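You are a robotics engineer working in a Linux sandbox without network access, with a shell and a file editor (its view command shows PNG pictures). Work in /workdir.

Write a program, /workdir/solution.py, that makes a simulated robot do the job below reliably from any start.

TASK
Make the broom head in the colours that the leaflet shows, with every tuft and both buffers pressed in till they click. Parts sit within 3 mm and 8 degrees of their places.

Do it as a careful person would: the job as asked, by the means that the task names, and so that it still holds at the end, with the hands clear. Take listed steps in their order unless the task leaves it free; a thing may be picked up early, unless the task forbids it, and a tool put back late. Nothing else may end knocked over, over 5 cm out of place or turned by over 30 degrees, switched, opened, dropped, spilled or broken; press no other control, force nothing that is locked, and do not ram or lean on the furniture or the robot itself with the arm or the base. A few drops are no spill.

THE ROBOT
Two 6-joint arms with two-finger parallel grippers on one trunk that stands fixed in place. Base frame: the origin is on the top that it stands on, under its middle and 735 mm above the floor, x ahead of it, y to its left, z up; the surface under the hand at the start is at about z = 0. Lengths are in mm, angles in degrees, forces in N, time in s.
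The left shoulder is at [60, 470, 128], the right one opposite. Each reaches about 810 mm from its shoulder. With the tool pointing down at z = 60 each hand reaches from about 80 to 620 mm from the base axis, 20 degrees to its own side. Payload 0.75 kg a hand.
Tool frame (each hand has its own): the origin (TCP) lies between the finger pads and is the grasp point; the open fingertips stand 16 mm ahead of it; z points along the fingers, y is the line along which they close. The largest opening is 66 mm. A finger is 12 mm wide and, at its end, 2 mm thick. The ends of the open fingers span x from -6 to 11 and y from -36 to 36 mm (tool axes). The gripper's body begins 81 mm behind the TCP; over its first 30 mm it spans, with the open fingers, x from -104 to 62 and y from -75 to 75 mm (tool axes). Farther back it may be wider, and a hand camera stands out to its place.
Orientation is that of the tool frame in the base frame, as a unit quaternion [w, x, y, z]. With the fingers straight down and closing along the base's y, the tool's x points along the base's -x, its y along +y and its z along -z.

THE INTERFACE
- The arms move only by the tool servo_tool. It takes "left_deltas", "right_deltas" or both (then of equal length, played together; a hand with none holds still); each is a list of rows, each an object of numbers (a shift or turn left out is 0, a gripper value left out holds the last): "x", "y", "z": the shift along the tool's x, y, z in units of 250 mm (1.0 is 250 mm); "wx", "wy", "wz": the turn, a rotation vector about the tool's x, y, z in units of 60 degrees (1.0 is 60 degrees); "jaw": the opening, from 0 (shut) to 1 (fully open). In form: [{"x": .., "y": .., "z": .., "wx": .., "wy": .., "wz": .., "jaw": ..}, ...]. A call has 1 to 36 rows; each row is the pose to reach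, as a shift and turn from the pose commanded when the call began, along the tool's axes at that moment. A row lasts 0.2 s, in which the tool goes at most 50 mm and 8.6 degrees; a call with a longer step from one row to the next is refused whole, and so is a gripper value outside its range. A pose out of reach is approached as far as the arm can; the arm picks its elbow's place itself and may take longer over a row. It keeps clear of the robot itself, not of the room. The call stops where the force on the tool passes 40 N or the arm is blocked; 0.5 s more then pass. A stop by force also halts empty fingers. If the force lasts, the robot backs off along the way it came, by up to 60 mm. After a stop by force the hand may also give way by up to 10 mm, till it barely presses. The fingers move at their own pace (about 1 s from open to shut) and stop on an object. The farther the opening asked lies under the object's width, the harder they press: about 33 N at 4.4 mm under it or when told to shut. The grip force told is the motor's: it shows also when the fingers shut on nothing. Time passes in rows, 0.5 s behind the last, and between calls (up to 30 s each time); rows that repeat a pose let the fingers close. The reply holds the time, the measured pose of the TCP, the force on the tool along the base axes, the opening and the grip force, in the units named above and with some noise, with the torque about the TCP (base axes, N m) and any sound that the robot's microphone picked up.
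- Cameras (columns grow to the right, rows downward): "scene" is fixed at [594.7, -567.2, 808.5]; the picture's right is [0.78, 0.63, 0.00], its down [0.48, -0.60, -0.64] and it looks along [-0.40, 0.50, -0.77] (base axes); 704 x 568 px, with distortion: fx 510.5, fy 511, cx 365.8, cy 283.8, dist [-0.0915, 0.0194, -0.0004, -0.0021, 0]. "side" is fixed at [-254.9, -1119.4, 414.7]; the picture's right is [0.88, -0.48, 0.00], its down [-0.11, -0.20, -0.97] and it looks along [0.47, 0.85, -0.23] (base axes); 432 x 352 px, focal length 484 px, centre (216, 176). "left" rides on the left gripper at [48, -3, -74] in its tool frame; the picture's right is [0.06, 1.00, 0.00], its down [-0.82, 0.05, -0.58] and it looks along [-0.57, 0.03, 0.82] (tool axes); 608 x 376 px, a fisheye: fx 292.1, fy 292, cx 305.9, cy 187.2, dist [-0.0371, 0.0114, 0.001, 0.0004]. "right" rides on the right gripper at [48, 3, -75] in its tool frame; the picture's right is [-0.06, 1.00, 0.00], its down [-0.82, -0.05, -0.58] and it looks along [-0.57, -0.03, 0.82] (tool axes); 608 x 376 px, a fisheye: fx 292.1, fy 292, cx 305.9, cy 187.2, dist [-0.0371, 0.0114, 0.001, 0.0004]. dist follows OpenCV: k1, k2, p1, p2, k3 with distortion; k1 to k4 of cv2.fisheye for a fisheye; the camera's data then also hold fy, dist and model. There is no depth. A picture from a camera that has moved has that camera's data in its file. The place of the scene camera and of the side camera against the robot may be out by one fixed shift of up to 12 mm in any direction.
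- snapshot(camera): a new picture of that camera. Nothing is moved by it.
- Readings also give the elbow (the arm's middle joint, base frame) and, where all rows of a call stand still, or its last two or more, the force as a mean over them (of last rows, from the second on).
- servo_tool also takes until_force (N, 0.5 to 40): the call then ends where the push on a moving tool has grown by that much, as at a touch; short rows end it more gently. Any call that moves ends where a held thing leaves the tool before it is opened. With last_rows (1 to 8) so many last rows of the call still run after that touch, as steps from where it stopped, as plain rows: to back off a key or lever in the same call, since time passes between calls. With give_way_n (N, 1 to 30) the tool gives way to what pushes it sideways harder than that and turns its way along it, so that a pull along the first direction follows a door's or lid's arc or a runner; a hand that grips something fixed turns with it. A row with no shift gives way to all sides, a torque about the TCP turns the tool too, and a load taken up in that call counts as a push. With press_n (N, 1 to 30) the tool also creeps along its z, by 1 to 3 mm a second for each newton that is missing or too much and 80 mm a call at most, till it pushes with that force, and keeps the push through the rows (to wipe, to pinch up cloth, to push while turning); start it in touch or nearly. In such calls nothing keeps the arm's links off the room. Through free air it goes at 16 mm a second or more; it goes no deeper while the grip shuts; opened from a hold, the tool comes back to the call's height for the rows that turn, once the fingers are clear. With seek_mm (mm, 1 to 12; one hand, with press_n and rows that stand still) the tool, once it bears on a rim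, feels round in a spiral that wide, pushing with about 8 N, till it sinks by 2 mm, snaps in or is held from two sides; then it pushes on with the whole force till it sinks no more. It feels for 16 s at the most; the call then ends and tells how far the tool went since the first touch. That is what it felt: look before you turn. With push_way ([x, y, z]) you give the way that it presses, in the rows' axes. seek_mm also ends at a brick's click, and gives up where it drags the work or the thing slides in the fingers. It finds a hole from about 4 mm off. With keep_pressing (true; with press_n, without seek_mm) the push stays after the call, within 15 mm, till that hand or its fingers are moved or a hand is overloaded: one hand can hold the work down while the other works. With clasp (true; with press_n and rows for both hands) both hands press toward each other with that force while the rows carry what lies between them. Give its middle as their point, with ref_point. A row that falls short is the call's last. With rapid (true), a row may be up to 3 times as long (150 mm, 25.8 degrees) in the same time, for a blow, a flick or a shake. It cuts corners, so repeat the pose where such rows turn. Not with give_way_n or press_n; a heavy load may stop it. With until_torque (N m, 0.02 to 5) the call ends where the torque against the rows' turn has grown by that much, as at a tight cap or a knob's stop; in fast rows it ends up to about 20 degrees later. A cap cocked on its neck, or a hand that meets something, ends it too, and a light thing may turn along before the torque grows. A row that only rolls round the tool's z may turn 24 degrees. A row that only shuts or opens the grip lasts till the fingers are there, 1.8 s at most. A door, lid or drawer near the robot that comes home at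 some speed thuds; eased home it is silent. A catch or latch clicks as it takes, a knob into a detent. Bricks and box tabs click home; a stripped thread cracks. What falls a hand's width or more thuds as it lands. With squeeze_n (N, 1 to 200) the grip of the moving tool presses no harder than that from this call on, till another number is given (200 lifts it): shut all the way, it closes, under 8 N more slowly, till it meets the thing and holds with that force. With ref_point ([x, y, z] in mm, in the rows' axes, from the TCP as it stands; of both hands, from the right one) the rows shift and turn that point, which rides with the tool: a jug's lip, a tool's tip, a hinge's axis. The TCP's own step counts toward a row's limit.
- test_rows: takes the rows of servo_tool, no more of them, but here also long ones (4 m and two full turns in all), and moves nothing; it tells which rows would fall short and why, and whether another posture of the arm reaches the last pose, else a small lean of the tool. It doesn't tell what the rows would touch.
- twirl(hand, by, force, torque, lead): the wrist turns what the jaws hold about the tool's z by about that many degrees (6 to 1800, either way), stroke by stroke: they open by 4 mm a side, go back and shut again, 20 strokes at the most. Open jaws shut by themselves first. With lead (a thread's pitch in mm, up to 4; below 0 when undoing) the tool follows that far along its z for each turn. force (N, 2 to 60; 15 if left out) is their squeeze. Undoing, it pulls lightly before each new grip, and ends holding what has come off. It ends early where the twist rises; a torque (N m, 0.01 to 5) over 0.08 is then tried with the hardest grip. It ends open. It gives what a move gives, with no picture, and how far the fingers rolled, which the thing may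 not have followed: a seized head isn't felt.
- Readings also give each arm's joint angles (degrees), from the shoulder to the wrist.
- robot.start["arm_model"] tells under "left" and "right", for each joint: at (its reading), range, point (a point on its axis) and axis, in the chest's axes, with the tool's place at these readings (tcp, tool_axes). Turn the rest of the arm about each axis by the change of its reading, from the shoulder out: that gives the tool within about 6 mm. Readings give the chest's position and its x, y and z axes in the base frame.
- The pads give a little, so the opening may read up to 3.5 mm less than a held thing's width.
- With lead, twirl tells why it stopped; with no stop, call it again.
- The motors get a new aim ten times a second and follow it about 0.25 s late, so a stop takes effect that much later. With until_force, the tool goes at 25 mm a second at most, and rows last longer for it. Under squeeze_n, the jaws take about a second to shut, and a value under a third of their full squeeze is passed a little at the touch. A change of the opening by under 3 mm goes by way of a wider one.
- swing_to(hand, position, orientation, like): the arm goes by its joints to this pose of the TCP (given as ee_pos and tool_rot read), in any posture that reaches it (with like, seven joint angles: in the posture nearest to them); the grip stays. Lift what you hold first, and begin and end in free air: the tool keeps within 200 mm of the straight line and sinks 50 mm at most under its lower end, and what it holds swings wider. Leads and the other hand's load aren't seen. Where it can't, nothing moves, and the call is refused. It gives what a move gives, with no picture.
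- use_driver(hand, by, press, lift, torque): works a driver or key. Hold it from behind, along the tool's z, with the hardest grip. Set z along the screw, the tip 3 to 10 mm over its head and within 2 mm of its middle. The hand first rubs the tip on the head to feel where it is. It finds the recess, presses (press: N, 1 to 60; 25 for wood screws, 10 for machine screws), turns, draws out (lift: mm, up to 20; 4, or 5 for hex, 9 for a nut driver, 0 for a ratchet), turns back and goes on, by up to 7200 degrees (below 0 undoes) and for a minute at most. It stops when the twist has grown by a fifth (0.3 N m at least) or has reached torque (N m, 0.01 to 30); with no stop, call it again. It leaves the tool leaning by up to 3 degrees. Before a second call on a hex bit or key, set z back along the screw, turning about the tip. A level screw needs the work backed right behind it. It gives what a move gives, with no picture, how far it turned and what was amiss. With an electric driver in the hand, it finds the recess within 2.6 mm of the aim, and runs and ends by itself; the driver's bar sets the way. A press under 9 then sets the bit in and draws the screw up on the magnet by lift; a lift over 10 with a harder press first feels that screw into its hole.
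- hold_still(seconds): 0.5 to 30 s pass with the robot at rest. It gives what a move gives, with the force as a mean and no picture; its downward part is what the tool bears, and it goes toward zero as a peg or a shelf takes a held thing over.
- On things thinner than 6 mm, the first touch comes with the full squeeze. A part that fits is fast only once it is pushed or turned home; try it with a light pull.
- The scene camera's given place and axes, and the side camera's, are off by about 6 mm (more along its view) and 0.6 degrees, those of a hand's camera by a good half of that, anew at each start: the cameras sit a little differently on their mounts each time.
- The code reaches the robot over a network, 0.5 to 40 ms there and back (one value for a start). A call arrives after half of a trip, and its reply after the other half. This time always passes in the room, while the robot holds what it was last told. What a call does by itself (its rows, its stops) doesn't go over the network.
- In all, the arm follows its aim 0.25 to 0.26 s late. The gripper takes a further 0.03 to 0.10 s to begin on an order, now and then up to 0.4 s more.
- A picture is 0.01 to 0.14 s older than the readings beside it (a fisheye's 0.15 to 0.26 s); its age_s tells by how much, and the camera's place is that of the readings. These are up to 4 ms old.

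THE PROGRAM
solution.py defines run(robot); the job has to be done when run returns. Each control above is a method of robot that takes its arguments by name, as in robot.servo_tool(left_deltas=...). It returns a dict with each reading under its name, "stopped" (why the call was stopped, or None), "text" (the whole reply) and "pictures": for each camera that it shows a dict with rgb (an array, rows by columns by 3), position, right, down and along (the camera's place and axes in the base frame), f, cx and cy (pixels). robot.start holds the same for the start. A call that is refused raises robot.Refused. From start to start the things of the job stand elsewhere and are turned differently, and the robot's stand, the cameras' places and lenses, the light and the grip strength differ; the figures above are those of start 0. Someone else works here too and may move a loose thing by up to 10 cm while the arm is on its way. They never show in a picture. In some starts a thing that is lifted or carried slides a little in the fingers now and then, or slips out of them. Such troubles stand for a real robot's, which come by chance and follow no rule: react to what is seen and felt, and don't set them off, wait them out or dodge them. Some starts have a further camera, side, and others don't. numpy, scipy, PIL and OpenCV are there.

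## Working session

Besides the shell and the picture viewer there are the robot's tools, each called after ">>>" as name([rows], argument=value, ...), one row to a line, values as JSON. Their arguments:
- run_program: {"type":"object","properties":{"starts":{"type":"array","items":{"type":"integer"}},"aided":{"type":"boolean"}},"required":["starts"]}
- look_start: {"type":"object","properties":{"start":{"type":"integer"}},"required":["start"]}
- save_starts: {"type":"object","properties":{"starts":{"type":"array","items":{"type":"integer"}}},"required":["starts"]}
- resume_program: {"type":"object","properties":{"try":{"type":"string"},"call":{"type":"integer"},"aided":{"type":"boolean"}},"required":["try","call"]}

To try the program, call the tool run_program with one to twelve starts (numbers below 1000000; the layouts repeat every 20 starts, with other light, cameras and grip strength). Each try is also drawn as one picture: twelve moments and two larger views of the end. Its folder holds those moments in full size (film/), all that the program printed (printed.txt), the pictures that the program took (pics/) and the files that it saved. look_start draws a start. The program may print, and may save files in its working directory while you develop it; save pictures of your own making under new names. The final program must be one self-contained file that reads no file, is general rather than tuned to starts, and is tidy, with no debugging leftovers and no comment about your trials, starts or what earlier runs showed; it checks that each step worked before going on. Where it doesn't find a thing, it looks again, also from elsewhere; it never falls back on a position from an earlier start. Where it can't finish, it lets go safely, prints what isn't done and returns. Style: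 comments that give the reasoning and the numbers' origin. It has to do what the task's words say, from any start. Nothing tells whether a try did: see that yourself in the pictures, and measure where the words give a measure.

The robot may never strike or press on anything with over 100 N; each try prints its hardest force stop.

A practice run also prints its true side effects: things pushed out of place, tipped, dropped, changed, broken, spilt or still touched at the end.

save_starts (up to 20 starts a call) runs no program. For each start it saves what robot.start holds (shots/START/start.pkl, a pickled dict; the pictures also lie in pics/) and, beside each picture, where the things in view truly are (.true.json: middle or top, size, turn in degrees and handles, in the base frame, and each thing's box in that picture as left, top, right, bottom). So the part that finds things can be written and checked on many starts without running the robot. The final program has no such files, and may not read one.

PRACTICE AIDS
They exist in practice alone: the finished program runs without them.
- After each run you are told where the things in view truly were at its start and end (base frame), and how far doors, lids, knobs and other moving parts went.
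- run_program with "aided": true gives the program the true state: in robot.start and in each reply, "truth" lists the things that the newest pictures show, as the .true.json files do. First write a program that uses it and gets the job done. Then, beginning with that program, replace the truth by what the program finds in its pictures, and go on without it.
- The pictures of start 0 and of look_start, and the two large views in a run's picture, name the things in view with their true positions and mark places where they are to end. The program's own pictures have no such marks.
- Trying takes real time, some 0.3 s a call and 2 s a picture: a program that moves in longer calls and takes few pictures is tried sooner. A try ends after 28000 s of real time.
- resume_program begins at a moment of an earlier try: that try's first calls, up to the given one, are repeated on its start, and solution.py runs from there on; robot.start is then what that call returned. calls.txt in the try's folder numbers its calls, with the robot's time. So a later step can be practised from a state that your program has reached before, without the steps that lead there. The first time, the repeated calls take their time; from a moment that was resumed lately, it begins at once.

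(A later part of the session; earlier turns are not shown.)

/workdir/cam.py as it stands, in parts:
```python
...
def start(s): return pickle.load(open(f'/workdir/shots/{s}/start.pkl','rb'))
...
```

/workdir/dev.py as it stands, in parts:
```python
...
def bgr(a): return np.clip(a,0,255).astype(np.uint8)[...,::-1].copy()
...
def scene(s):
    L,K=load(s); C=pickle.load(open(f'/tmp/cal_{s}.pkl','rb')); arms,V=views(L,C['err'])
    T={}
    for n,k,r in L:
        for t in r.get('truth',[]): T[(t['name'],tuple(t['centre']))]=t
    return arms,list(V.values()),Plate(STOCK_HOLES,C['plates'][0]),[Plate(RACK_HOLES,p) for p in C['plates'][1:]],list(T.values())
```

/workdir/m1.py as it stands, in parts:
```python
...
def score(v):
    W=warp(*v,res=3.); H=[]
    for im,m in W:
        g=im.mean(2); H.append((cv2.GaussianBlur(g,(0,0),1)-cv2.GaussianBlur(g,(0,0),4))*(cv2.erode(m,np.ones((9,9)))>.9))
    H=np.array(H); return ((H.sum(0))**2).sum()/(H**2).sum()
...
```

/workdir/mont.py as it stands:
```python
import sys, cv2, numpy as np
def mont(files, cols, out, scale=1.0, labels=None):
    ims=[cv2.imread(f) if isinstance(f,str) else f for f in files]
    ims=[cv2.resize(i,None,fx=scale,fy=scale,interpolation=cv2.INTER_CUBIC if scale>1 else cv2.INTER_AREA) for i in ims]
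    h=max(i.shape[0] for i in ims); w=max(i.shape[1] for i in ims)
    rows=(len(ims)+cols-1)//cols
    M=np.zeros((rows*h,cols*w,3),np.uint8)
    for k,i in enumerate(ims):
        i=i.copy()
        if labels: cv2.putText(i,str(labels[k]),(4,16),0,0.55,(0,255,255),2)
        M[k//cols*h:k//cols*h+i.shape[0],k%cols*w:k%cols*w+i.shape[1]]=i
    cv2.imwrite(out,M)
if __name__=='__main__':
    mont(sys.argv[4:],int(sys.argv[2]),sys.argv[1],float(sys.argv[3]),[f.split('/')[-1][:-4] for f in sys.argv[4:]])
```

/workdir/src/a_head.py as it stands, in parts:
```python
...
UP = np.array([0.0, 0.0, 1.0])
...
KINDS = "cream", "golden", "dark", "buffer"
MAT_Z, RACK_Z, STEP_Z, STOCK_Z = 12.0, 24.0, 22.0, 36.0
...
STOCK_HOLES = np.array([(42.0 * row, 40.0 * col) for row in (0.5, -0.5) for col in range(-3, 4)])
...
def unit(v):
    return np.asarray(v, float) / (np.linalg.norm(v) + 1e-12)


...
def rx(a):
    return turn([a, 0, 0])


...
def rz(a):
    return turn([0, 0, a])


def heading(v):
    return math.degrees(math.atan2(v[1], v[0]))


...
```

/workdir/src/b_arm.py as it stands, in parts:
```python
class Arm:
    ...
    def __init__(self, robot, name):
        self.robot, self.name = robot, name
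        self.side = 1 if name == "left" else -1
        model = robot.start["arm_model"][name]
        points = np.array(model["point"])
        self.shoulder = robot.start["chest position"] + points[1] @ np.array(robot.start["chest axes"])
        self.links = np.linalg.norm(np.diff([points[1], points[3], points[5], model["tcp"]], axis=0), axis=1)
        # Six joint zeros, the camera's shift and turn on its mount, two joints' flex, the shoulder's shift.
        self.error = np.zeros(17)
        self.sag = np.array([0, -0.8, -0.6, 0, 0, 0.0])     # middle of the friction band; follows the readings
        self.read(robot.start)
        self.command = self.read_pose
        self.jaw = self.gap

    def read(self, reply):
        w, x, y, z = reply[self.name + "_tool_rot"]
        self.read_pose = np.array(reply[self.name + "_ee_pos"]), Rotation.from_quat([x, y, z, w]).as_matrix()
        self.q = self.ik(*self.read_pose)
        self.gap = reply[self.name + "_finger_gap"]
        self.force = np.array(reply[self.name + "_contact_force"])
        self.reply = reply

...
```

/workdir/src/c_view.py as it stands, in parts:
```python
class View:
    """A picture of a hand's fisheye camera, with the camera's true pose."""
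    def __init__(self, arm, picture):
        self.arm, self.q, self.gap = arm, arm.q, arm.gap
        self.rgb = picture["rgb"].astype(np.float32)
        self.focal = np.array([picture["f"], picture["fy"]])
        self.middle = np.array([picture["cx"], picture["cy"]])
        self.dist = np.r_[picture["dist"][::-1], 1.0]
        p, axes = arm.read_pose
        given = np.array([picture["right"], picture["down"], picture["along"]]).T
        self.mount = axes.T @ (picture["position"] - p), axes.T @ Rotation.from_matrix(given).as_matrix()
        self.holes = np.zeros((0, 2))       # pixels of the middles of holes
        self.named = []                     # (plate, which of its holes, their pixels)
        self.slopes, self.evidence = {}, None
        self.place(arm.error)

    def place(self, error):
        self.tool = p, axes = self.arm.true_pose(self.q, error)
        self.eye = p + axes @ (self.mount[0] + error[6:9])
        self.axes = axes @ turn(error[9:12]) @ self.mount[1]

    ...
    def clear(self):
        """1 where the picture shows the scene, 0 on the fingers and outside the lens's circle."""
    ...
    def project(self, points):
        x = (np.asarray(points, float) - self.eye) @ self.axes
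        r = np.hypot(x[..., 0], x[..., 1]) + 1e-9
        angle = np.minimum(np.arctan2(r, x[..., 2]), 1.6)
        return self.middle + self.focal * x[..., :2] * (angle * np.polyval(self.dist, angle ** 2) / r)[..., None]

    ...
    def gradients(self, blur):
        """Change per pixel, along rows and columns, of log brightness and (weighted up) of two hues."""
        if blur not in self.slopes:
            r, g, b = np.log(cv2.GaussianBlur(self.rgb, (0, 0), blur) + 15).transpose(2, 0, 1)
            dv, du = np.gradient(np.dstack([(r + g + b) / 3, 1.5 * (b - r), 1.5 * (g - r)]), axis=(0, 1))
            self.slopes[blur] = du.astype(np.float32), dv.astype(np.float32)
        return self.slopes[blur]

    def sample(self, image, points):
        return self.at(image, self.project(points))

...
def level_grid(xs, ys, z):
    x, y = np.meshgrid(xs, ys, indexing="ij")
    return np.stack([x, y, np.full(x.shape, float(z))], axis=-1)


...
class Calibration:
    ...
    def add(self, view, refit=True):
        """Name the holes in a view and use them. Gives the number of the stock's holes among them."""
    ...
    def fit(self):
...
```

View /workdir/v/a.png

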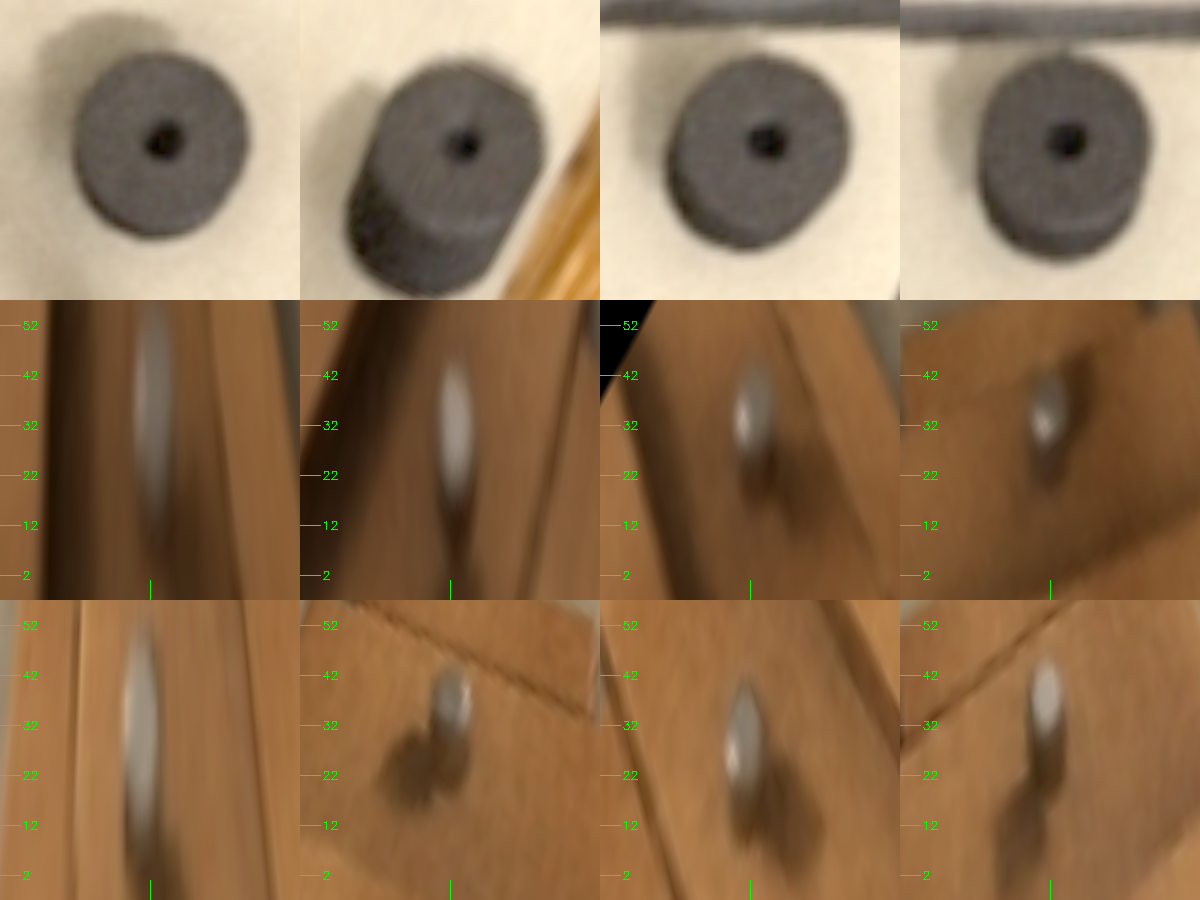

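```bash
cd /workdir
cat > src/d_fit.py <<'E'
# A tuft from the tip of its peg up: peg, metal ferrule, cone of bristles. A buffer is a disc with a bore.
PEG_R, PEG_LENGTH, FERRULE_R, FERRULE_TO, HEAD_R, HEAD_TO, TUFT_LENGTH = 5.7, 13.5, 7.8, 22.0, 12.3, 78.0, 80.0
TAPER = (HEAD_R - FERRULE_R) / (HEAD_TO - FERRULE_TO)
BUFFER_R, BUFFER_HEIGHT, BORE_R = 17.8, 16.0, 4.3
STRETCH = np.linspace(-1, 1, 5)         # an outline is made of stretches of five points


def ramp(x, zero, one):
    return np.clip((x - zero) / (one - zero), 0, 1)


def cone_radius(h):
    return FERRULE_R + TAPER * (h - FERRULE_TO)


def outline_table(rims, flanks):
    """Stretches of a round part's outline as rows of (h, r, angle, side, then what they count for).

    Angles go round the axis from the side that faces the eye. The last five numbers: weight as a
    colour edge seen end-on and from the side, the same as a silhouette, and the side that metal is on.
    """
    rows = [(h, r, a + 0.33 * STRETCH, 0, *use) for h, r, angles, use in rims for a in angles]
    rows += [(h, r, 0, side, *use) for h, r, use in flanks for side in (-1, 1)]
    return np.array([np.broadcast_arrays(*row, STRETCH)[:-1] for row in rows]).transpose(1, 0, 2)


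NEAR, FAR, ROUND = (-0.8, 0, 0.8), (2.2, 3.14, 4.08), np.arange(8) * np.pi / 4
TUFT_OUTLINE = outline_table(
    [(0, PEG_R, NEAR, (0, 0.4, 0, 0, 0)),
     (PEG_LENGTH, FERRULE_R, NEAR, (0, 2, 0, 0, 1)), (FERRULE_TO, FERRULE_R, NEAR, (0, 2, 0, 0, -1)),
     (HEAD_TO, HEAD_R, NEAR, (0.7, 0.5, 1, 0, 0)), (HEAD_TO + 1, HEAD_R, FAR, (0.7, 0.7, 1, 1, 0))],
    [(6 + 4 * STRETCH, PEG_R, (0, 0.4, 0, 0, 0))]
    + [(h + 5 * STRETCH, cone_radius(h + 5 * STRETCH), (0, 1, 0, 1, 0)) for h in (29, 42, 55, 68)])
BUFFER_OUTLINE = outline_table(
    [(BUFFER_HEIGHT, BORE_R, ROUND, (1, 1, 0, 0, 0)), (BUFFER_HEIGHT, BUFFER_R, FAR, (1, 1, 1, 1, 0)),
     (0, BUFFER_R, NEAR, (1, 1, 1, 1, 0))],
    [(8 + 7 * STRETCH, BUFFER_R, (0, 1, 0, 1, 0))])


class Part:
    """A tuft or a buffer: the middle of its underside (foot) and the way its axis points from there."""

    def __init__(self, kind, foot, axis=UP):
        self.kind, self.foot, self.axis = kind, np.array(foot, float), np.array(axis, float)
        self.is_tuft = kind != "buffer"
        self.length = TUFT_LENGTH if self.is_tuft else BUFFER_HEIGHT

    @property
    def upright(self):
        return self.axis[2] > 0.97

    def at(self, h):
        return self.foot + np.multiply.outer(h, self.axis)

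    def distance(self, points):
        """From points to the part's surface; below 0 inside."""
        h = (points - self.foot) @ self.axis
        radius = cone_radius(np.clip(h, FERRULE_TO, TUFT_LENGTH)) if self.is_tuft else BUFFER_R
        across = np.linalg.norm(points - self.at(h), axis=-1) - radius
        along = np.abs(h - self.length / 2) - self.length / 2
        return np.hypot(np.maximum(across, 0), np.maximum(along, 0)) + np.minimum(np.maximum(across, along), 0)


def outline_match(view, kind, feet, axes, blur, held=False):
    """For each of many poses of a part: how much of its outline the view bears out, and of how much.

    An outline counts where colour changes across it in one sense all along a stretch, where the
    part's own kind ends at it, and where the ferrule makes it lighter and bluer on one side.
    """
    h, r, angle, side, *use = BUFFER_OUTLINE if kind == "buffer" else TUFT_OUTLINE
    edge_end_on, edge_side, shape_end_on, shape_side, metal = (x[:, 0] for x in use)
    up = np.sum((view.eye - feet) * axes, axis=1, keepdims=True)
    front = view.eye - feet - up * axes
    away = np.linalg.norm(front, axis=1, keepdims=True) + 1e-9
    front /= away
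    # A cone's flanks are seen where the line of sight grazes it; from near its axis its head hides them.
    reach = BUFFER_R + 0 * up if kind == "buffer" else cone_radius(up)
    angle = (angle + side * np.arccos(np.clip(reach / away, -1, 1))[..., None])[..., None]
    sideways = ramp(away / np.maximum(up, 1e-9), 0.17, 0.32)
    feet, axes, front = (x[:, None, None] for x in (feet, axes, front))
    centres = feet + h[..., None] * axes
    pixels = view.project(centres + r[..., None] * (np.cos(angle) * front + np.sin(angle) * np.cross(axes, front)))
    normal = np.gradient(pixels, axis=2)[..., ::-1] * [1, -1]
    normal /= np.linalg.norm(normal, axis=-1, keepdims=True) + 1e-9
    du, dv = view.gradients(blur)
    change = (view.at(du, pixels) * normal[..., :1] + view.at(dv, pixels) * normal[..., 1:]).mean(axis=2) * blur
    step = np.where(metal, metal * (change @ [0.5, 0.8, 0.3]), np.linalg.norm(change, axis=-1))
    edge = step / (np.abs(step) + 0.12)
    # The silhouette is tested 2 mm to either side of the outline.
    middle = feet + axes * (BUFFER_HEIGHT / 2 if kind == "buffer" else 55)
    outward = np.sign(np.sum((pixels - view.project(middle)) * normal, axis=-1, keepdims=True)) * normal
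    outward *= 2 * blur * view.focal[0] / np.linalg.norm(centres - view.eye, axis=-1, keepdims=True)
    own = view.evidence[KINDS.index(kind)]
    shape = (view.at(own, pixels - outward) - view.at(own, pixels + outward)).mean(axis=2)
    seen = 1.0 if held else view.at(view.clear, pixels).min(axis=2)
    edge_weight = seen * (edge_end_on + sideways * (edge_side - edge_end_on))
    shape_weight = seen * (shape_end_on + sideways * (shape_side - shape_end_on)) * 0.6
    return np.sum(edge * edge_weight + shape * shape_weight, axis=1), np.sum(edge_weight + shape_weight, axis=1)


def match(views, kind, feet, axes, blur, held=False):
    """0 to 1 for each pose: the share of the outline that these views bear out; little where little is seen."""
    feet, axes = np.broadcast_arrays(np.atleast_2d(feet), np.atleast_2d(axes))
    found, sought = np.sum([outline_match(view, kind, feet, axes, blur, held) for view in views], axis=0)
    return found / (sought + 4)


def climb(score, start, steps, rounds):
    """Pattern search with a score that takes many rows at once: the best arguments near start."""
    best, steps = np.array(start, float), np.array(steps, float)
    one = np.concatenate([np.eye(len(best)), -np.eye(len(best))])
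    moves = np.unique(np.concatenate([one, (one[:, None] + one).reshape(-1, len(best))]), axis=0)
    moves = moves[np.argsort(np.abs(moves).sum(axis=1))]        # a tie goes to standing still
    for _ in range(rounds):
        for _ in range(8):
            k = score(best + moves * steps).argmax()
            if k == 0:
                break
            best = best + moves[k] * steps
        steps /= 2
    return best


def square(reach, step):
    return level_grid(*[np.arange(-reach, reach + 0.01, step)] * 2, 0).reshape(-1, 3)


def fit_upright(views, part, reach=6.0):
    """Slide an upright part to where it matches best, and give that match."""
    feet = part.foot + square(reach, 1.5)
    foot = feet[match(views, part.kind, feet, UP, 1.4).argmax()]
    xy = climb(lambda v: match(views, part.kind, np.c_[v, np.full(len(v), foot[2])], UP, 0.8), foot[:2], [0.6] * 2, 3)
    part.foot, part.axis = np.r_[xy, foot[2]], UP
    return match(views, part.kind, part.foot, UP, 0.8)[0]


def bend(part, across, v):
    """Poses near the part's: rows of v move its two ends along two ways across it, and all of it lengthwise."""
    low, high = (16, HEAD_TO) if part.is_tuft else (-24, BUFFER_HEIGHT)
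    top = part.at(high) + v[:, :2] @ across
    axes = top - part.at(low) - v[:, 2:4] @ across
    axes /= np.linalg.norm(axes, axis=1, keepdims=True)
    return top - (high - v[:, 4:]) * axes, axes


def fit_free(views, part):
    """Move and turn a part that lies or leans to where it matches best, and give that match."""
    side = unit(np.cross(part.axis, [0.01, 0, 1]))
    across = np.array([side, np.cross(side, part.axis)])
    v = np.zeros(5)
    for blur, step, rounds in ((2.0, 2.5, 1), (1.4, 1.2, 1), (0.8, 0.6, 2)):
        v = climb(lambda v: match(views, part.kind, *bend(part, across, v), blur), v, [step] * 5, rounds)
    (part.foot,), (part.axis,) = bend(part, across, v[None])
    return match(views, part.kind, part.foot, part.axis, 0.8)[0]
E
cat > src/e_find.py <<'E'
class Bench:
    """The things that stay put. BOXES are in the stock's frame: (x, y) of the middle, half sizes, top."""

    BOXES = np.array([(82.5, 0, 167.5, 400, MAT_Z), (125, 230, 50, 115, RACK_Z), (125, -230, 50, 115, RACK_Z),
                      (0, 0, 52, 122, STEP_Z), (0, 0, 30, 190, STEP_Z), (0, 0, 38, 175, STEP_Z),
                      (0, 0, 38, 140, STOCK_Z)])
    SHEET, SHEET_SLOPE = (420, 297), 60     # the leaflet is an A3 sheet on a sloping stand

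    def __init__(self, stock, arms):
        self.stock, self.arms, self.sheet = stock, arms, None

    def height(self, points, margin=0.0):
        """The top of what lies under these points; the table is at 0."""
        local = self.stock.local(points)
        top = np.zeros(local.shape[:-1])
        for x, y, half_x, half_y, z in self.BOXES:
            over = (np.abs(local[..., 0] - x) < half_x + margin) & (np.abs(local[..., 1] - y) < half_y + margin)
            top = np.where(over, np.maximum(top, z), top)
        return top

    def distance_to_uprights(self, points):
        """From points to the leaflet on its stand, the arms' feet and the camera post; below 0 inside."""
        corner, axes = self.sheet
        along, up, out = np.moveaxis((points - corner) @ axes, -1, 0)
        gaps = [np.maximum(np.maximum(out, np.abs(along) - self.SHEET[0] / 2), np.maximum(-up, up - self.SHEET[1]))]
        for centre, radius, top in [((0, 0), 50, 900)] + [(arm.shoulder[:2], 105, 90) for arm in self.arms]:
            gaps.append(np.maximum(np.linalg.norm(points[..., :2] - centre, axis=-1) - radius, points[..., 2] - top))
        return np.min(gaps, axis=0)

    def interpret(self, view):
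        """Give a view its colours and its evidence: per pixel, looks like each of KINDS or like none.

        Colours are ratios to the board's colour, which takes out light, exposure and cast. Typical logs
        (lightness, red-green, green-blue): cream (0, .04, .07), golden (-.6, .36, .72), dark (-1.6, .33,
        .27), rubber (-1.35, 0, -.08), stock (-.2, .25, .32), rack (-.85, .4, .25). Cream is so near the
        board's colour that the grain of the bristles has to be there too.
        """
        points = self.stock.at(level_grid(np.arange(-75, 245, 12), np.arange(-390, 391, 12), MAT_Z - STOCK_Z))
        bare = points[(self.height(points, 12) == MAT_Z) & (view.sample(view.clear, points) > 0.9)]
        bare = bare[np.argsort(np.linalg.norm(bare - view.eye, axis=1))[:300]]
        if len(bare) >= 20:
            view.arm.board_colour = np.median(view.sample(view.rgb, bare), axis=0)
        view.colour = view.rgb / view.arm.board_colour
        r, g, b = np.log(smooth(view.colour, 1) + 0.02).transpose(2, 0, 1)
        light, red, yellow = (r + g + b) / 3, r - g, g - b
        grey = np.log(view.colour.mean(axis=2) + 0.1)
        grain = smooth(np.abs(smooth(grey, 0.7) - smooth(grey, 1.8)), 2)
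        cream = (ramp(red + yellow, 0.02, 0.07) * ramp(red + yellow, 0.34, 0.26) * ramp(red, -0.01, 0.015)
                 * ramp(yellow, -0.03, 0.01) * ramp(light, -0.85, -0.55) * ramp(grain, 0.007, 0.014))
        golden = ramp(yellow, 0.42, 0.56) * ramp(red, 0.6, 0.5) * ramp(light, -1.7, -1.4)
        dark = ramp(light, -1.0, -1.3) * ramp(red, 0.12, 0.2) * ramp(red, 0.6, 0.5) * ramp(yellow, 0.62, 0.5)
        rubber = ramp(light, -0.85, -1.1) * ramp(red, 0.14, 0.08)
        # Thin lines are only mixed colours at edges.
        kinds = [smooth(cv2.morphologyEx(x, cv2.MORPH_OPEN, np.ones((5, 5))), 0.8) for x in (cream, golden, dark, rubber)]
        view.evidence = kinds + [np.clip(1 - sum(kinds), 0, 1)]
        return view

    def find_sheet(self, views):
        """Place the leaflet by its light lower edge against the table behind the board, then by its sides."""
        xs, ys = np.arange(252.0, 330), np.arange(-150.0, 151, 6) - self.stock.place[1]
        light = np.log(mosaic(views, self.stock.at(level_grid(xs, ys, 4 - STOCK_Z))).mean(axis=2) + 0.05)
        rise = np.clip(np.nan_to_num(ndimage.gaussian_filter1d(light, 1.5, axis=0, order=1)), -0.1, 0.1)
        columns, slants = np.arange(len(ys)), np.tan(np.radians(np.arange(-8, 8.1, 0.5)))
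        rows = np.arange(len(xs))[:, None, None] - slants[:, None] * (ys - ys.mean())
        lines = ndimage.map_coordinates(rise, [rows, columns + 0 * rows], order=1).mean(axis=2)
        i, k = np.unravel_index(lines.argmax(), lines.shape)
        foot = self.stock.at([xs[i], ys.mean(), 4 - STOCK_Z])
        # Its axes: to the right as it is read, up along the slope, and out of the paper.
        axes = rz(self.stock.place[3] + math.degrees(math.atan(slants[k])) - 90) @ rx(self.SHEET_SLOPE)
        half = self.SHEET[0] // 2
        along = np.arange(-half - 130.0, half + 131, 2)
        light = np.log(mosaic(views, foot + level_grid(along, np.arange(6, 80, 6), 0) @ axes.T).mean(axis=2) + 0.05)
        rise = np.nan_to_num(ndimage.gaussian_filter1d(light, 1.5, axis=0, order=1)).mean(axis=1)
        self.sheet = foot + axes[:, 0] * (along[(rise[:-half] - rise[half:]).argmax()] + half), axes

    def read_leaflet(self, views):
        """The kind of tuft for each of STOCK_HOLES, from the panel "from above"; None if it is not plain.

        The panel is the sheet's lower right one. It draws the stock as a bar of 134 by 29 mm with
        the tufts as dots, 15.1 by 15.8 mm apart, which are told by their colour against the wood.
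        """
        foot, axes = self.sheet
        picture = mosaic(views, foot + level_grid(np.arange(35.0, 215), np.arange(25.0, 110), 0) @ axes.T)
        logs = np.nan_to_num(np.log(picture + 0.05)).astype(np.float32)
        bar = np.pad(np.full((134, 29), 1 / (134 * 29)), 6, constant_values=-1 / (146 * 41 - 134 * 29))
        fits = cv2.matchTemplate(-logs[..., 2], bar.astype(np.float32), cv2.TM_CCORR)
        middle = np.array(np.unravel_index(fits.argmax(), fits.shape)) + (np.array(bar.shape) - 1) / 2
        dots = middle + STOCK_HOLES[:, ::-1] * [-15.1 / 40, 15.8 / 42]
        logs = smooth(logs, 1.2)
        wood = np.median(View.at(logs, np.concatenate([dots + 7.6, dots - 7.6])[:, ::-1]), axis=0)
        red, _, blue = (View.at(logs, dots[:, ::-1]) - wood).T
        self.dbg = fits.max(), middle, red, blue, picture
        kinds = np.select([(blue > 0.45) & (red > 0), (np.abs(blue) < 0.35) & (red > 0.03), red < -0.3], KINDS[:3], "")
        return kinds.tolist() if fits.max() > 0.5 and all(kinds) else None


def smooth(image, blur):
    return cv2.GaussianBlur(image, (0, 0), blur)


def mosaic(views, points):
    """The median colour of the points in the views that show them from near; NaN where none does."""
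    colours = np.array([np.where(((view.sample(view.clear, points) > 0.9)
                                  & (np.linalg.norm(points - view.eye, axis=-1) < 430))[..., None],
                                 view.sample(view.colour, points), np.nan) for view in views])
    count = np.sum(~np.isnan(colours), axis=0)
    ordered = np.sort(colours, axis=0)      # NaN sorts last
    return sum(np.take_along_axis(ordered, k[None], axis=0)[0] for k in (np.maximum(count - 1, 0) // 2, count // 2)) / 2


def occupancy(views, points):
    """For each kind, 0 to 1: how well the views agree that it fills these points.

    A view in which a point looks like another part says nothing, as that part may stand in the way.
    """
    votes = np.zeros((5, len(points)), np.float32)
    for view in views:
        weight = ramp(np.linalg.norm(points - view.eye, axis=1), 450, 300)
        near = np.flatnonzero(weight)
        if len(near):
            pixels = view.project(points[near])
            weight = weight[near] * view.at(view.clear, pixels)
            votes[:, near] += [weight * view.at(layer, pixels) for layer in view.evidence]
    return votes[:4] / (votes[:4] + 1.5 * votes[4] + 0.6)


def views_of(views, part, most=7):
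    """The nearest views that show most of the part."""
    points = part.at(np.linspace(0, part.length, 5))
    shown = [view for view in views if view.sample(view.clear, points).mean() > 0.55]
    return sorted(shown, key=lambda view: np.linalg.norm(view.eye - points[2]))[:most]


def find_parts(views, bench, known=()):
    """All loose parts that the views show, besides the known ones, each with its match; best first."""
    pitch, origin = 5.0, np.array([110.0, -570.0, 5.0])
    grid = origin + pitch * np.moveaxis(np.indices((104, 229, 24)), 0, -1)
    free = (grid[..., 2] > bench.height(grid, 3) + 1) & (bench.distance_to_uprights(grid) > 6)
    volume = np.zeros((4,) + free.shape, np.float32)
    volume[:, free] = occupancy(views, grid[free])

    def filled(layer, points):
        return ndimage.map_coordinates(layer, np.moveaxis((points - origin) / pitch, -1, 0), order=1)

    def erase(part):
        near = tuple(slice(max(0, k - 14), k + 15) for k in ((part.at(part.length / 2) - origin) / pitch).astype(int))
        volume[(slice(None),) + near] *= part.distance(grid[near]) > 7

    def consider(part, fit):
        shown = views_of(views, part)
        part.match = fit(shown, part) if len(shown) >= 2 else 0.0
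        body = part.at(np.linspace(0.4, 0.9, 6) * part.length)
        part.fill = filled(volume[KINDS.index(part.kind)], body).mean()
        return part

    for part in known:
        erase(part)
    parts = []
    # Upright parts are columns on the board or the table, and a buffer has bare surroundings.
    floor = grid[:, :, 0].copy()
    floor[..., 2] = bench.height(floor)
    columns = [np.mean([filled(layer, floor + h * UP) for h in range(30, 76, 9)], axis=0) for layer in volume[:3]]
    rubber = filled(volume[3], floor + 11 * UP)
    r = pitch * np.hypot(*np.mgrid[-6:7, -6:7])
    columns.append(ndimage.convolve(rubber, (r < 15) / np.sum(r < 15) - (r > 24) * (r < 32) / np.sum((r > 24) * (r < 32))))
    columns = ndimage.gaussian_filter(np.array(columns), (0, 0.7, 0.7))
    peaks = np.argwhere((columns == ndimage.maximum_filter(columns, (1, 7, 7))) & (columns > 0.25))
    for k, i, j in sorted(peaks, key=lambda peak: -columns[tuple(peak)]):
        part = Part(KINDS[k], floor[i, j])
        if filled(volume[k], part.at(np.linspace(0.4, 0.9, 6) * part.length)).mean() > 0.2:
            consider(part, fit_upright)
            part.column = columns[k, i, j]
            DBG.append(part)
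            if part.match > 0.3:
                parts.append(part)
                erase(part)
    return parts
DBG=[]
E
python3 - <<'E'
s=open('/workdir/src/b_arm.py').read()
s=s.replace("        self.read(robot.start)\n","        self.board_colour = np.float32([150, 135, 105])     # as this arm's camera last saw it\n        self.read(robot.start)\n")
open('/workdir/src/b_arm.py','w').write(s)
s=open('/workdir/src/c_view.py').read()
s=s.replace("self.slopes, self.evidence = {}, None","self.slopes, self.colour, self.evidence = {}, None, None")
open('/workdir/src/c_view.py','w').write(s)
E
cat > m12.py <<'E'
from dev import *
import time,sys,dev
for s in sys.argv[1:]:
    arms,V,st,racks,T=scene(f'009_start{s}'); B=Bench(st,list(arms.values())); t=time.time()
    for v in V: B.interpret(v)
    B.find_sheet(V); r=B.read_leaflet(V); t1=time.time(); f,m,red,blue,pic=B.dbg
    print(s,'sheet',B.sheet[0],st.local(B.sheet[0])[0].round(),round(heading(B.sheet[1][:,0])+90,1),r and ''.join(k[0] for k in r),round(f,2),m,'| red',np.sort(red)[[3,4,7,8]],'blue',np.sort(blue)[[0,7,8]],round(t1-t,1))
    cv2.imwrite(f'/tmp/leaf{s}.png',bgr(np.nan_to_num(pic)*150).transpose(1,0,2)[::-1])
    dev.DBG.clear(); P=find_parts(V,B); print('   time',round(time.time()-t1,1)); TP={}; used=set()
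    for p in dev.DBG:
        c=p.at(p.length/2); d=[np.linalg.norm(c-t['centre']) if p.kind in t['name'] else 999 for t in T]; k=np.argmin(d)
        if d[k]<12: TP.setdefault(p.kind,[]).append([p.match,p.fill,p.column]); used.add(k)
        else: print('   false',p.kind,p.foot.round(),np.array([p.match,p.fill,p.column]))
    print('   ',*[(k,np.min(x,0).round(2).tolist()) for k,x in TP.items()],'missed',[(t['name'],t['tilt']) for k,t in enumerate(T) if k not in used])
E
(python3 m12.py 1 2 3 5 8 > /tmp/o1 & python3 m12.py 9 11 14 16 17 > /tmp/o2; wait); cat /tmp/o1 /tmp/o2; python3 mont.py v/a.png 5 1.5 /tmp/leaf*.png
```

```text
1 sheet [524.8  -34.84   4.  ] 265.0 -3.0 None 1.0 [92.5 41. ] | red [-0.85  0.05  0.13  0.19] blue [-0.87 -0.38  0.39] 1.6
   time 9.2
   false buffer [279. 427.   0.] [0.18 0.73 0.42]
   false buffer [169. 517.   0.] [0.13 0.72 0.4 ]
   false buffer [611. 177.   0.] [0.14 0.3  0.39]
   false buffer [180. 446.   0.] [0.16 0.58 0.35]
   false dark [338. 270.  24.] [0.11 0.17 0.33]
   false buffer [305. 463.   0.] [0.18 0.58 0.33]
   false cream [543.  99.   0.] [0.1  0.34 0.3 ]
   false cream [544. 142.   0.] [0.07 0.16 0.29]
    ('dark', [0.5, 0.8, 0.79]) ('golden', [0.47, 0.89, 0.84]) ('buffer', [0.57, 0.5, 0.72]) ('cream', [0.3, 0.5, 0.58]) missed []
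2 sheet [483.85  40.46   4.  ] 270.0 1.2 None 0.96 [91.5 40. ] | red [-0.76  0.01  0.1   0.12] blue [-0.96 -0.38  0.28] 1.2
   time 7.1
   false cream [325. 474.   0.] [0.15 0.43 0.53]
   false buffer [ 166. -423.    0.] [0.16 0.83 0.52]
   false buffer [230. 485.   0.] [0.18 0.81 0.4 ]
   false golden [ 492. -304.    0.] [0.21 0.34 0.4 ]
   false buffer [553. 260.   0.] [0.15 0.53 0.39]
   false buffer [166. 521.   0.] [0.12 0.71 0.37]
   false buffer [220. 511.   0.] [0.17 0.61 0.32]
   false buffer [175. 436.   0.] [0.19 0.61 0.3 ]
   false cream [486. 173.   0.] [0.09 0.16 0.28]
   false buffer [122. 565.   0.] [0.14 0.43 0.27]
    ('dark', [0.39, 0.89, 0.85]) ('golden', [0.46, 0.89, 0.81]) ('cream', [0.29, 0.61, 0.66]) ('buffer', [0.48, 0.69, 0.63]) missed [('cream tuft', 58), ('golden tuft', 86)]
3 sheet [519.28  61.72   4.  ] 259.0 -0.0 None 0.97 [92.5 39. ] | red [-0.62 -0.01  0.13  0.16] blue [-0.75 -0.29  0.36] 1.3
   time 6.8
   false buffer [274. 528.   0.] [0.17 0.79 0.45]
   false golden [ 304. -379.    0.] [0.14 0.37 0.39]
   false buffer [586. 278.   0.] [0.15 0.4  0.37]
   false buffer [165. 516.   0.] [0.12 0.74 0.37]
   false buffer [ 163. -436.    0.] [0.18 0.   0.34]
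   false cream [ 140. -542.    0.] [0.09 0.   0.32]
   false cream [ 265. -566.    0.] [0.06 0.31 0.3 ]
   false cream [ 233. -556.    0.] [0.06 0.3  0.28]
    ('golden', [0.49, 0.93, 0.89]) ('dark', [0.5, 0.9, 0.83]) ('buffer', [0.53, 0.67, 0.82]) ('cream', [0.27, 0.31, 0.57]) missed [('golden tuft', 86)]
5 sheet [521.09  67.99   4.  ] 267.0 1.0 None 0.99 [90.5 40. ] | red [-0.78 -0.01  0.11  0.12] blue [-1.01 -0.36  0.25] 1.8
   time 6.1
   false buffer [264. 531.   0.] [0.2  0.66 0.47]
   false buffer [ 164. -437.    0.] [0.16 0.   0.37]
   false buffer [596. 293.   0.] [0.13 0.63 0.36]
   false cream [ 268. -569.    0.] [0.06 0.34 0.35]
   false buffer [159. 533.   0.] [0.14 0.66 0.35]
   false dark [349. 326.  24.] [0.14 0.23 0.31]
   false cream [542. 201.   0.] [0.1  0.1  0.29]
   false cream [ 311. -555.    0.] [0.07 0.28 0.28]
   false cream [ 140. -558.    0.] [0.09 0.29 0.27]
   false cream [ 232. -536.    0.] [0.07 0.15 0.27]
   false cream [ 383. -538.    0.] [0.08 0.21 0.26]
    ('golden', [0.43, 0.89, 0.85]) ('dark', [0.43, 0.81, 0.75]) ('buffer', [0.53, 0.54, 0.71]) ('cream', [0.28, 0.38, 0.57]) missed []
8 sheet [482.09   5.22   4.  ] 271.0 -1.2 None 0.98 [90.5 40. ] | red [-0.87  0.03  0.11  0.15] blue [-0.9  -0.46  0.28] 1.0
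   time 7.7
   false buffer [ 171. -447.    0.] [0.17 0.8  0.45]
   false buffer [230. 535.   0.] [0.2  0.8  0.41]
   false buffer [570. 226.   0.] [0.15 0.71 0.4 ]
   false dark [490. 336.   0.] [0.15 0.42 0.4 ]
   false cream [ 135. -565.    0.] [0.11 0.39 0.36]
   false buffer [166. 530.   0.] [0.13 0.66 0.33]
   false cream [ 249. -563.    0.] [0.06 0.25 0.32]
   false cream [ 226. -555.    0.] [0.05 0.28 0.29]
   false cream [496. 139.   0.] [0.08 0.3  0.28]
   false buffer [ 464. -159.    0.] [0.23 0.33 0.27]
   false cream [513. 183.   0.] [0.09 0.15 0.26]
    ('golden', [0.44, 0.84, 0.78]) ('dark', [0.41, 0.7, 0.65]) ('cream', [0.3, 0.59, 0.67]) ('buffer', [0.58, 0.82, 0.8]) missed [('dark brown tuft', 86)]
9 sheet [474.11   8.2    4.  ] 262.0 -1.4 None 0.99 [90.5 41. ] | red [-0.79  0.    0.12  0.12] blue [-0.89 -0.37  0.28] 1.6
   time 10.7
   false buffer [ 163. -427.    0.] [0.18 0.48 0.45]
   false buffer [552. 236.   0.] [0.14 0.74 0.4 ]
   false buffer [253. 514.   0.] [0.19 0.63 0.4 ]
   false buffer [229. 480.   0.] [0.19 0.73 0.39]
   false buffer [174. 530.   0.] [0.14 0.75 0.38]
   false cream [489. 139.   0.] [0.09 0.3  0.3 ]
   false cream [509. 185.   0.] [0.1  0.03 0.29]
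   false cream [ 126. -566.    0.] [0.06 0.24 0.27]
   false buffer [ 463. -218.    0.] [0.21 0.31 0.27]
   false buffer [119. 561.   0.] [0.16 0.04 0.26]
   false buffer [174. 433.   0.] [0.2  0.58 0.26]
    ('golden', [0.48, 0.89, 0.86]) ('dark', [0.48, 0.74, 0.74]) ('cream', [0.31, 0.5, 0.62]) ('buffer', [0.53, 0.68, 0.77]) missed []
11 sheet [531.76 -47.49   4.  ] 269.0 -1.5 None 0.96 [90.5 41. ] | red [-0.81  0.03  0.09  0.13] blue [-0.84 -0.38  0.33] 3.3
   time 7.6
   false dark [ 357. -237.   24.] [0.2  0.81 0.85]
   false buffer [ 160. -407.    0.] [0.19 0.75 0.45]
   false buffer [272. 433.   0.] [0.19 0.7  0.44]
   false buffer [627. 180.   0.] [0.13 0.   0.4 ]
   false cream [559. 133.   0.] [0.1  0.24 0.28]
   false cream [537. 102.   0.] [0.1  0.21 0.28]
   false buffer [298. 462.   0.] [0.16 0.61 0.27]
   false buffer [154. 522.   0.] [0.15 0.   0.27]
   false cream [ 346. -469.    0.] [0.11 0.24 0.26]
    ('dark', [0.52, 0.89, 0.83]) ('golden', [0.54, 0.9, 0.84]) ('buffer', [0.51, 0.78, 0.75]) ('cream', [0.3, 0.46, 0.57]) missed [('cream tuft', 86), ('dark brown tuft', 0)]
14 sheet [519.05  35.86   4.  ] 262.0 -0.0 None 1.02 [89.5 39. ] | red [-0.84  0.01  0.06  0.12] blue [-0.94 -0.44  0.3 ] 1.0
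   time 7.7
   false buffer [269. 530.   0.] [0.18 0.8  0.45]
   false buffer [ 166. -432.    0.] [0.16 0.49 0.39]
   false buffer [610. 255.   0.] [0.15 0.67 0.39]
   false cream [ 138. -562.    0.] [0.09 0.34 0.37]
   false cream [ 330. -537.    0.] [0.06 0.18 0.31]
   false buffer [153. 522.   0.] [0.13 0.   0.3 ]
   false cream [ 271. -563.    0.] [0.06 0.24 0.3 ]
   false cream [ 235. -554.    0.] [0.06 0.25 0.28]
   false cream [531. 169.   0.] [0.09 0.28 0.28]
   false cream [547. 217.   0.] [0.1  0.07 0.26]
    ('golden', [0.5, 0.95, 0.91]) ('dark', [0.43, 0.85, 0.81]) ('buffer', [0.58, 0.68, 0.75]) ('cream', [0.27, 0.41, 0.5]) missed []
16 sheet [473.24  17.96   4.  ] 271.0 1.4 None 1.01 [91.5 40. ] | red [-0.83 -0.02  0.1   0.1 ] blue [-0.94 -0.34  0.25] 1.3
   time 10.2
   false buffer [453. 153.   0.] [0.2  0.48 0.45]
   false buffer [ 164. -435.    0.] [0.16 0.01 0.43]
   false buffer [219. 486.   0.] [0.18 0.83 0.4 ]
   false buffer [544. 246.   0.] [0.13 0.74 0.39]
   false buffer [160. 554.   0.] [0.21 0.69 0.39]
   false buffer [200. 507.   0.] [0.18 0.68 0.35]
   false buffer [236. 518.   0.] [0.18 0.66 0.33]
   false cream [482. 153.   0.] [0.09 0.27 0.26]
   false dark [ 318. -412.    0.] [0.21 0.19 0.26]
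   false buffer [453. 359.   0.] [0.16 0.41 0.26]
   false buffer [ 454. -113.    0.] [0.2  0.13 0.26]
    ('golden', [0.5, 0.85, 0.83]) ('dark', [0.53, 0.87, 0.83]) ('buffer', [0.61, 0.84, 0.84]) ('cream', [0.31, 0.52, 0.6]) missed [('dark brown tuft', 86)]
17 sheet [485.77 -51.63   4.  ] 273.0 0.2 None 1.02 [91.5 40. ] | red [-0.91 -0.03  0.1   0.11] blue [-1.01 -0.44  0.25] 0.9
   time 4.7
   false cream [382. 419.   0.] [0.18 0.6  0.54]
   false buffer [236. 431.   0.] [0.2  0.79 0.43]
   false buffer [584. 175.   0.] [0.13 0.71 0.41]
   false buffer [178. 521.   0.] [0.22 0.76 0.4 ]
   false buffer [ 464. -166.    0.] [0.19 0.54 0.37]
   false buffer [219. 454.   0.] [0.17 0.64 0.37]
   false buffer [258. 464.   0.] [0.18 0.72 0.36]
   false buffer [162. 443.   0.] [0.18 0.   0.35]
   false buffer [333. 362.   0.] [0.17 0.3  0.32]
   false buffer [ 463. -118.    0.] [0.18 0.13 0.29]
   false buffer [125. 562.   0.] [0.15 0.63 0.29]
   false buffer [ 168. -439.    0.] [0.18 0.37 0.27]
   false golden [356. 567.   0.] [0.3  0.19 0.25]
    ('golden', [0.54, 0.93, 0.87]) ('dark', [0.52, 0.77, 0.76]) ('buffer', [0.59, 0.59, 0.62]) ('cream', [0.27, 0.57, 0.63]) missed [('cream tuft', 64)]
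```

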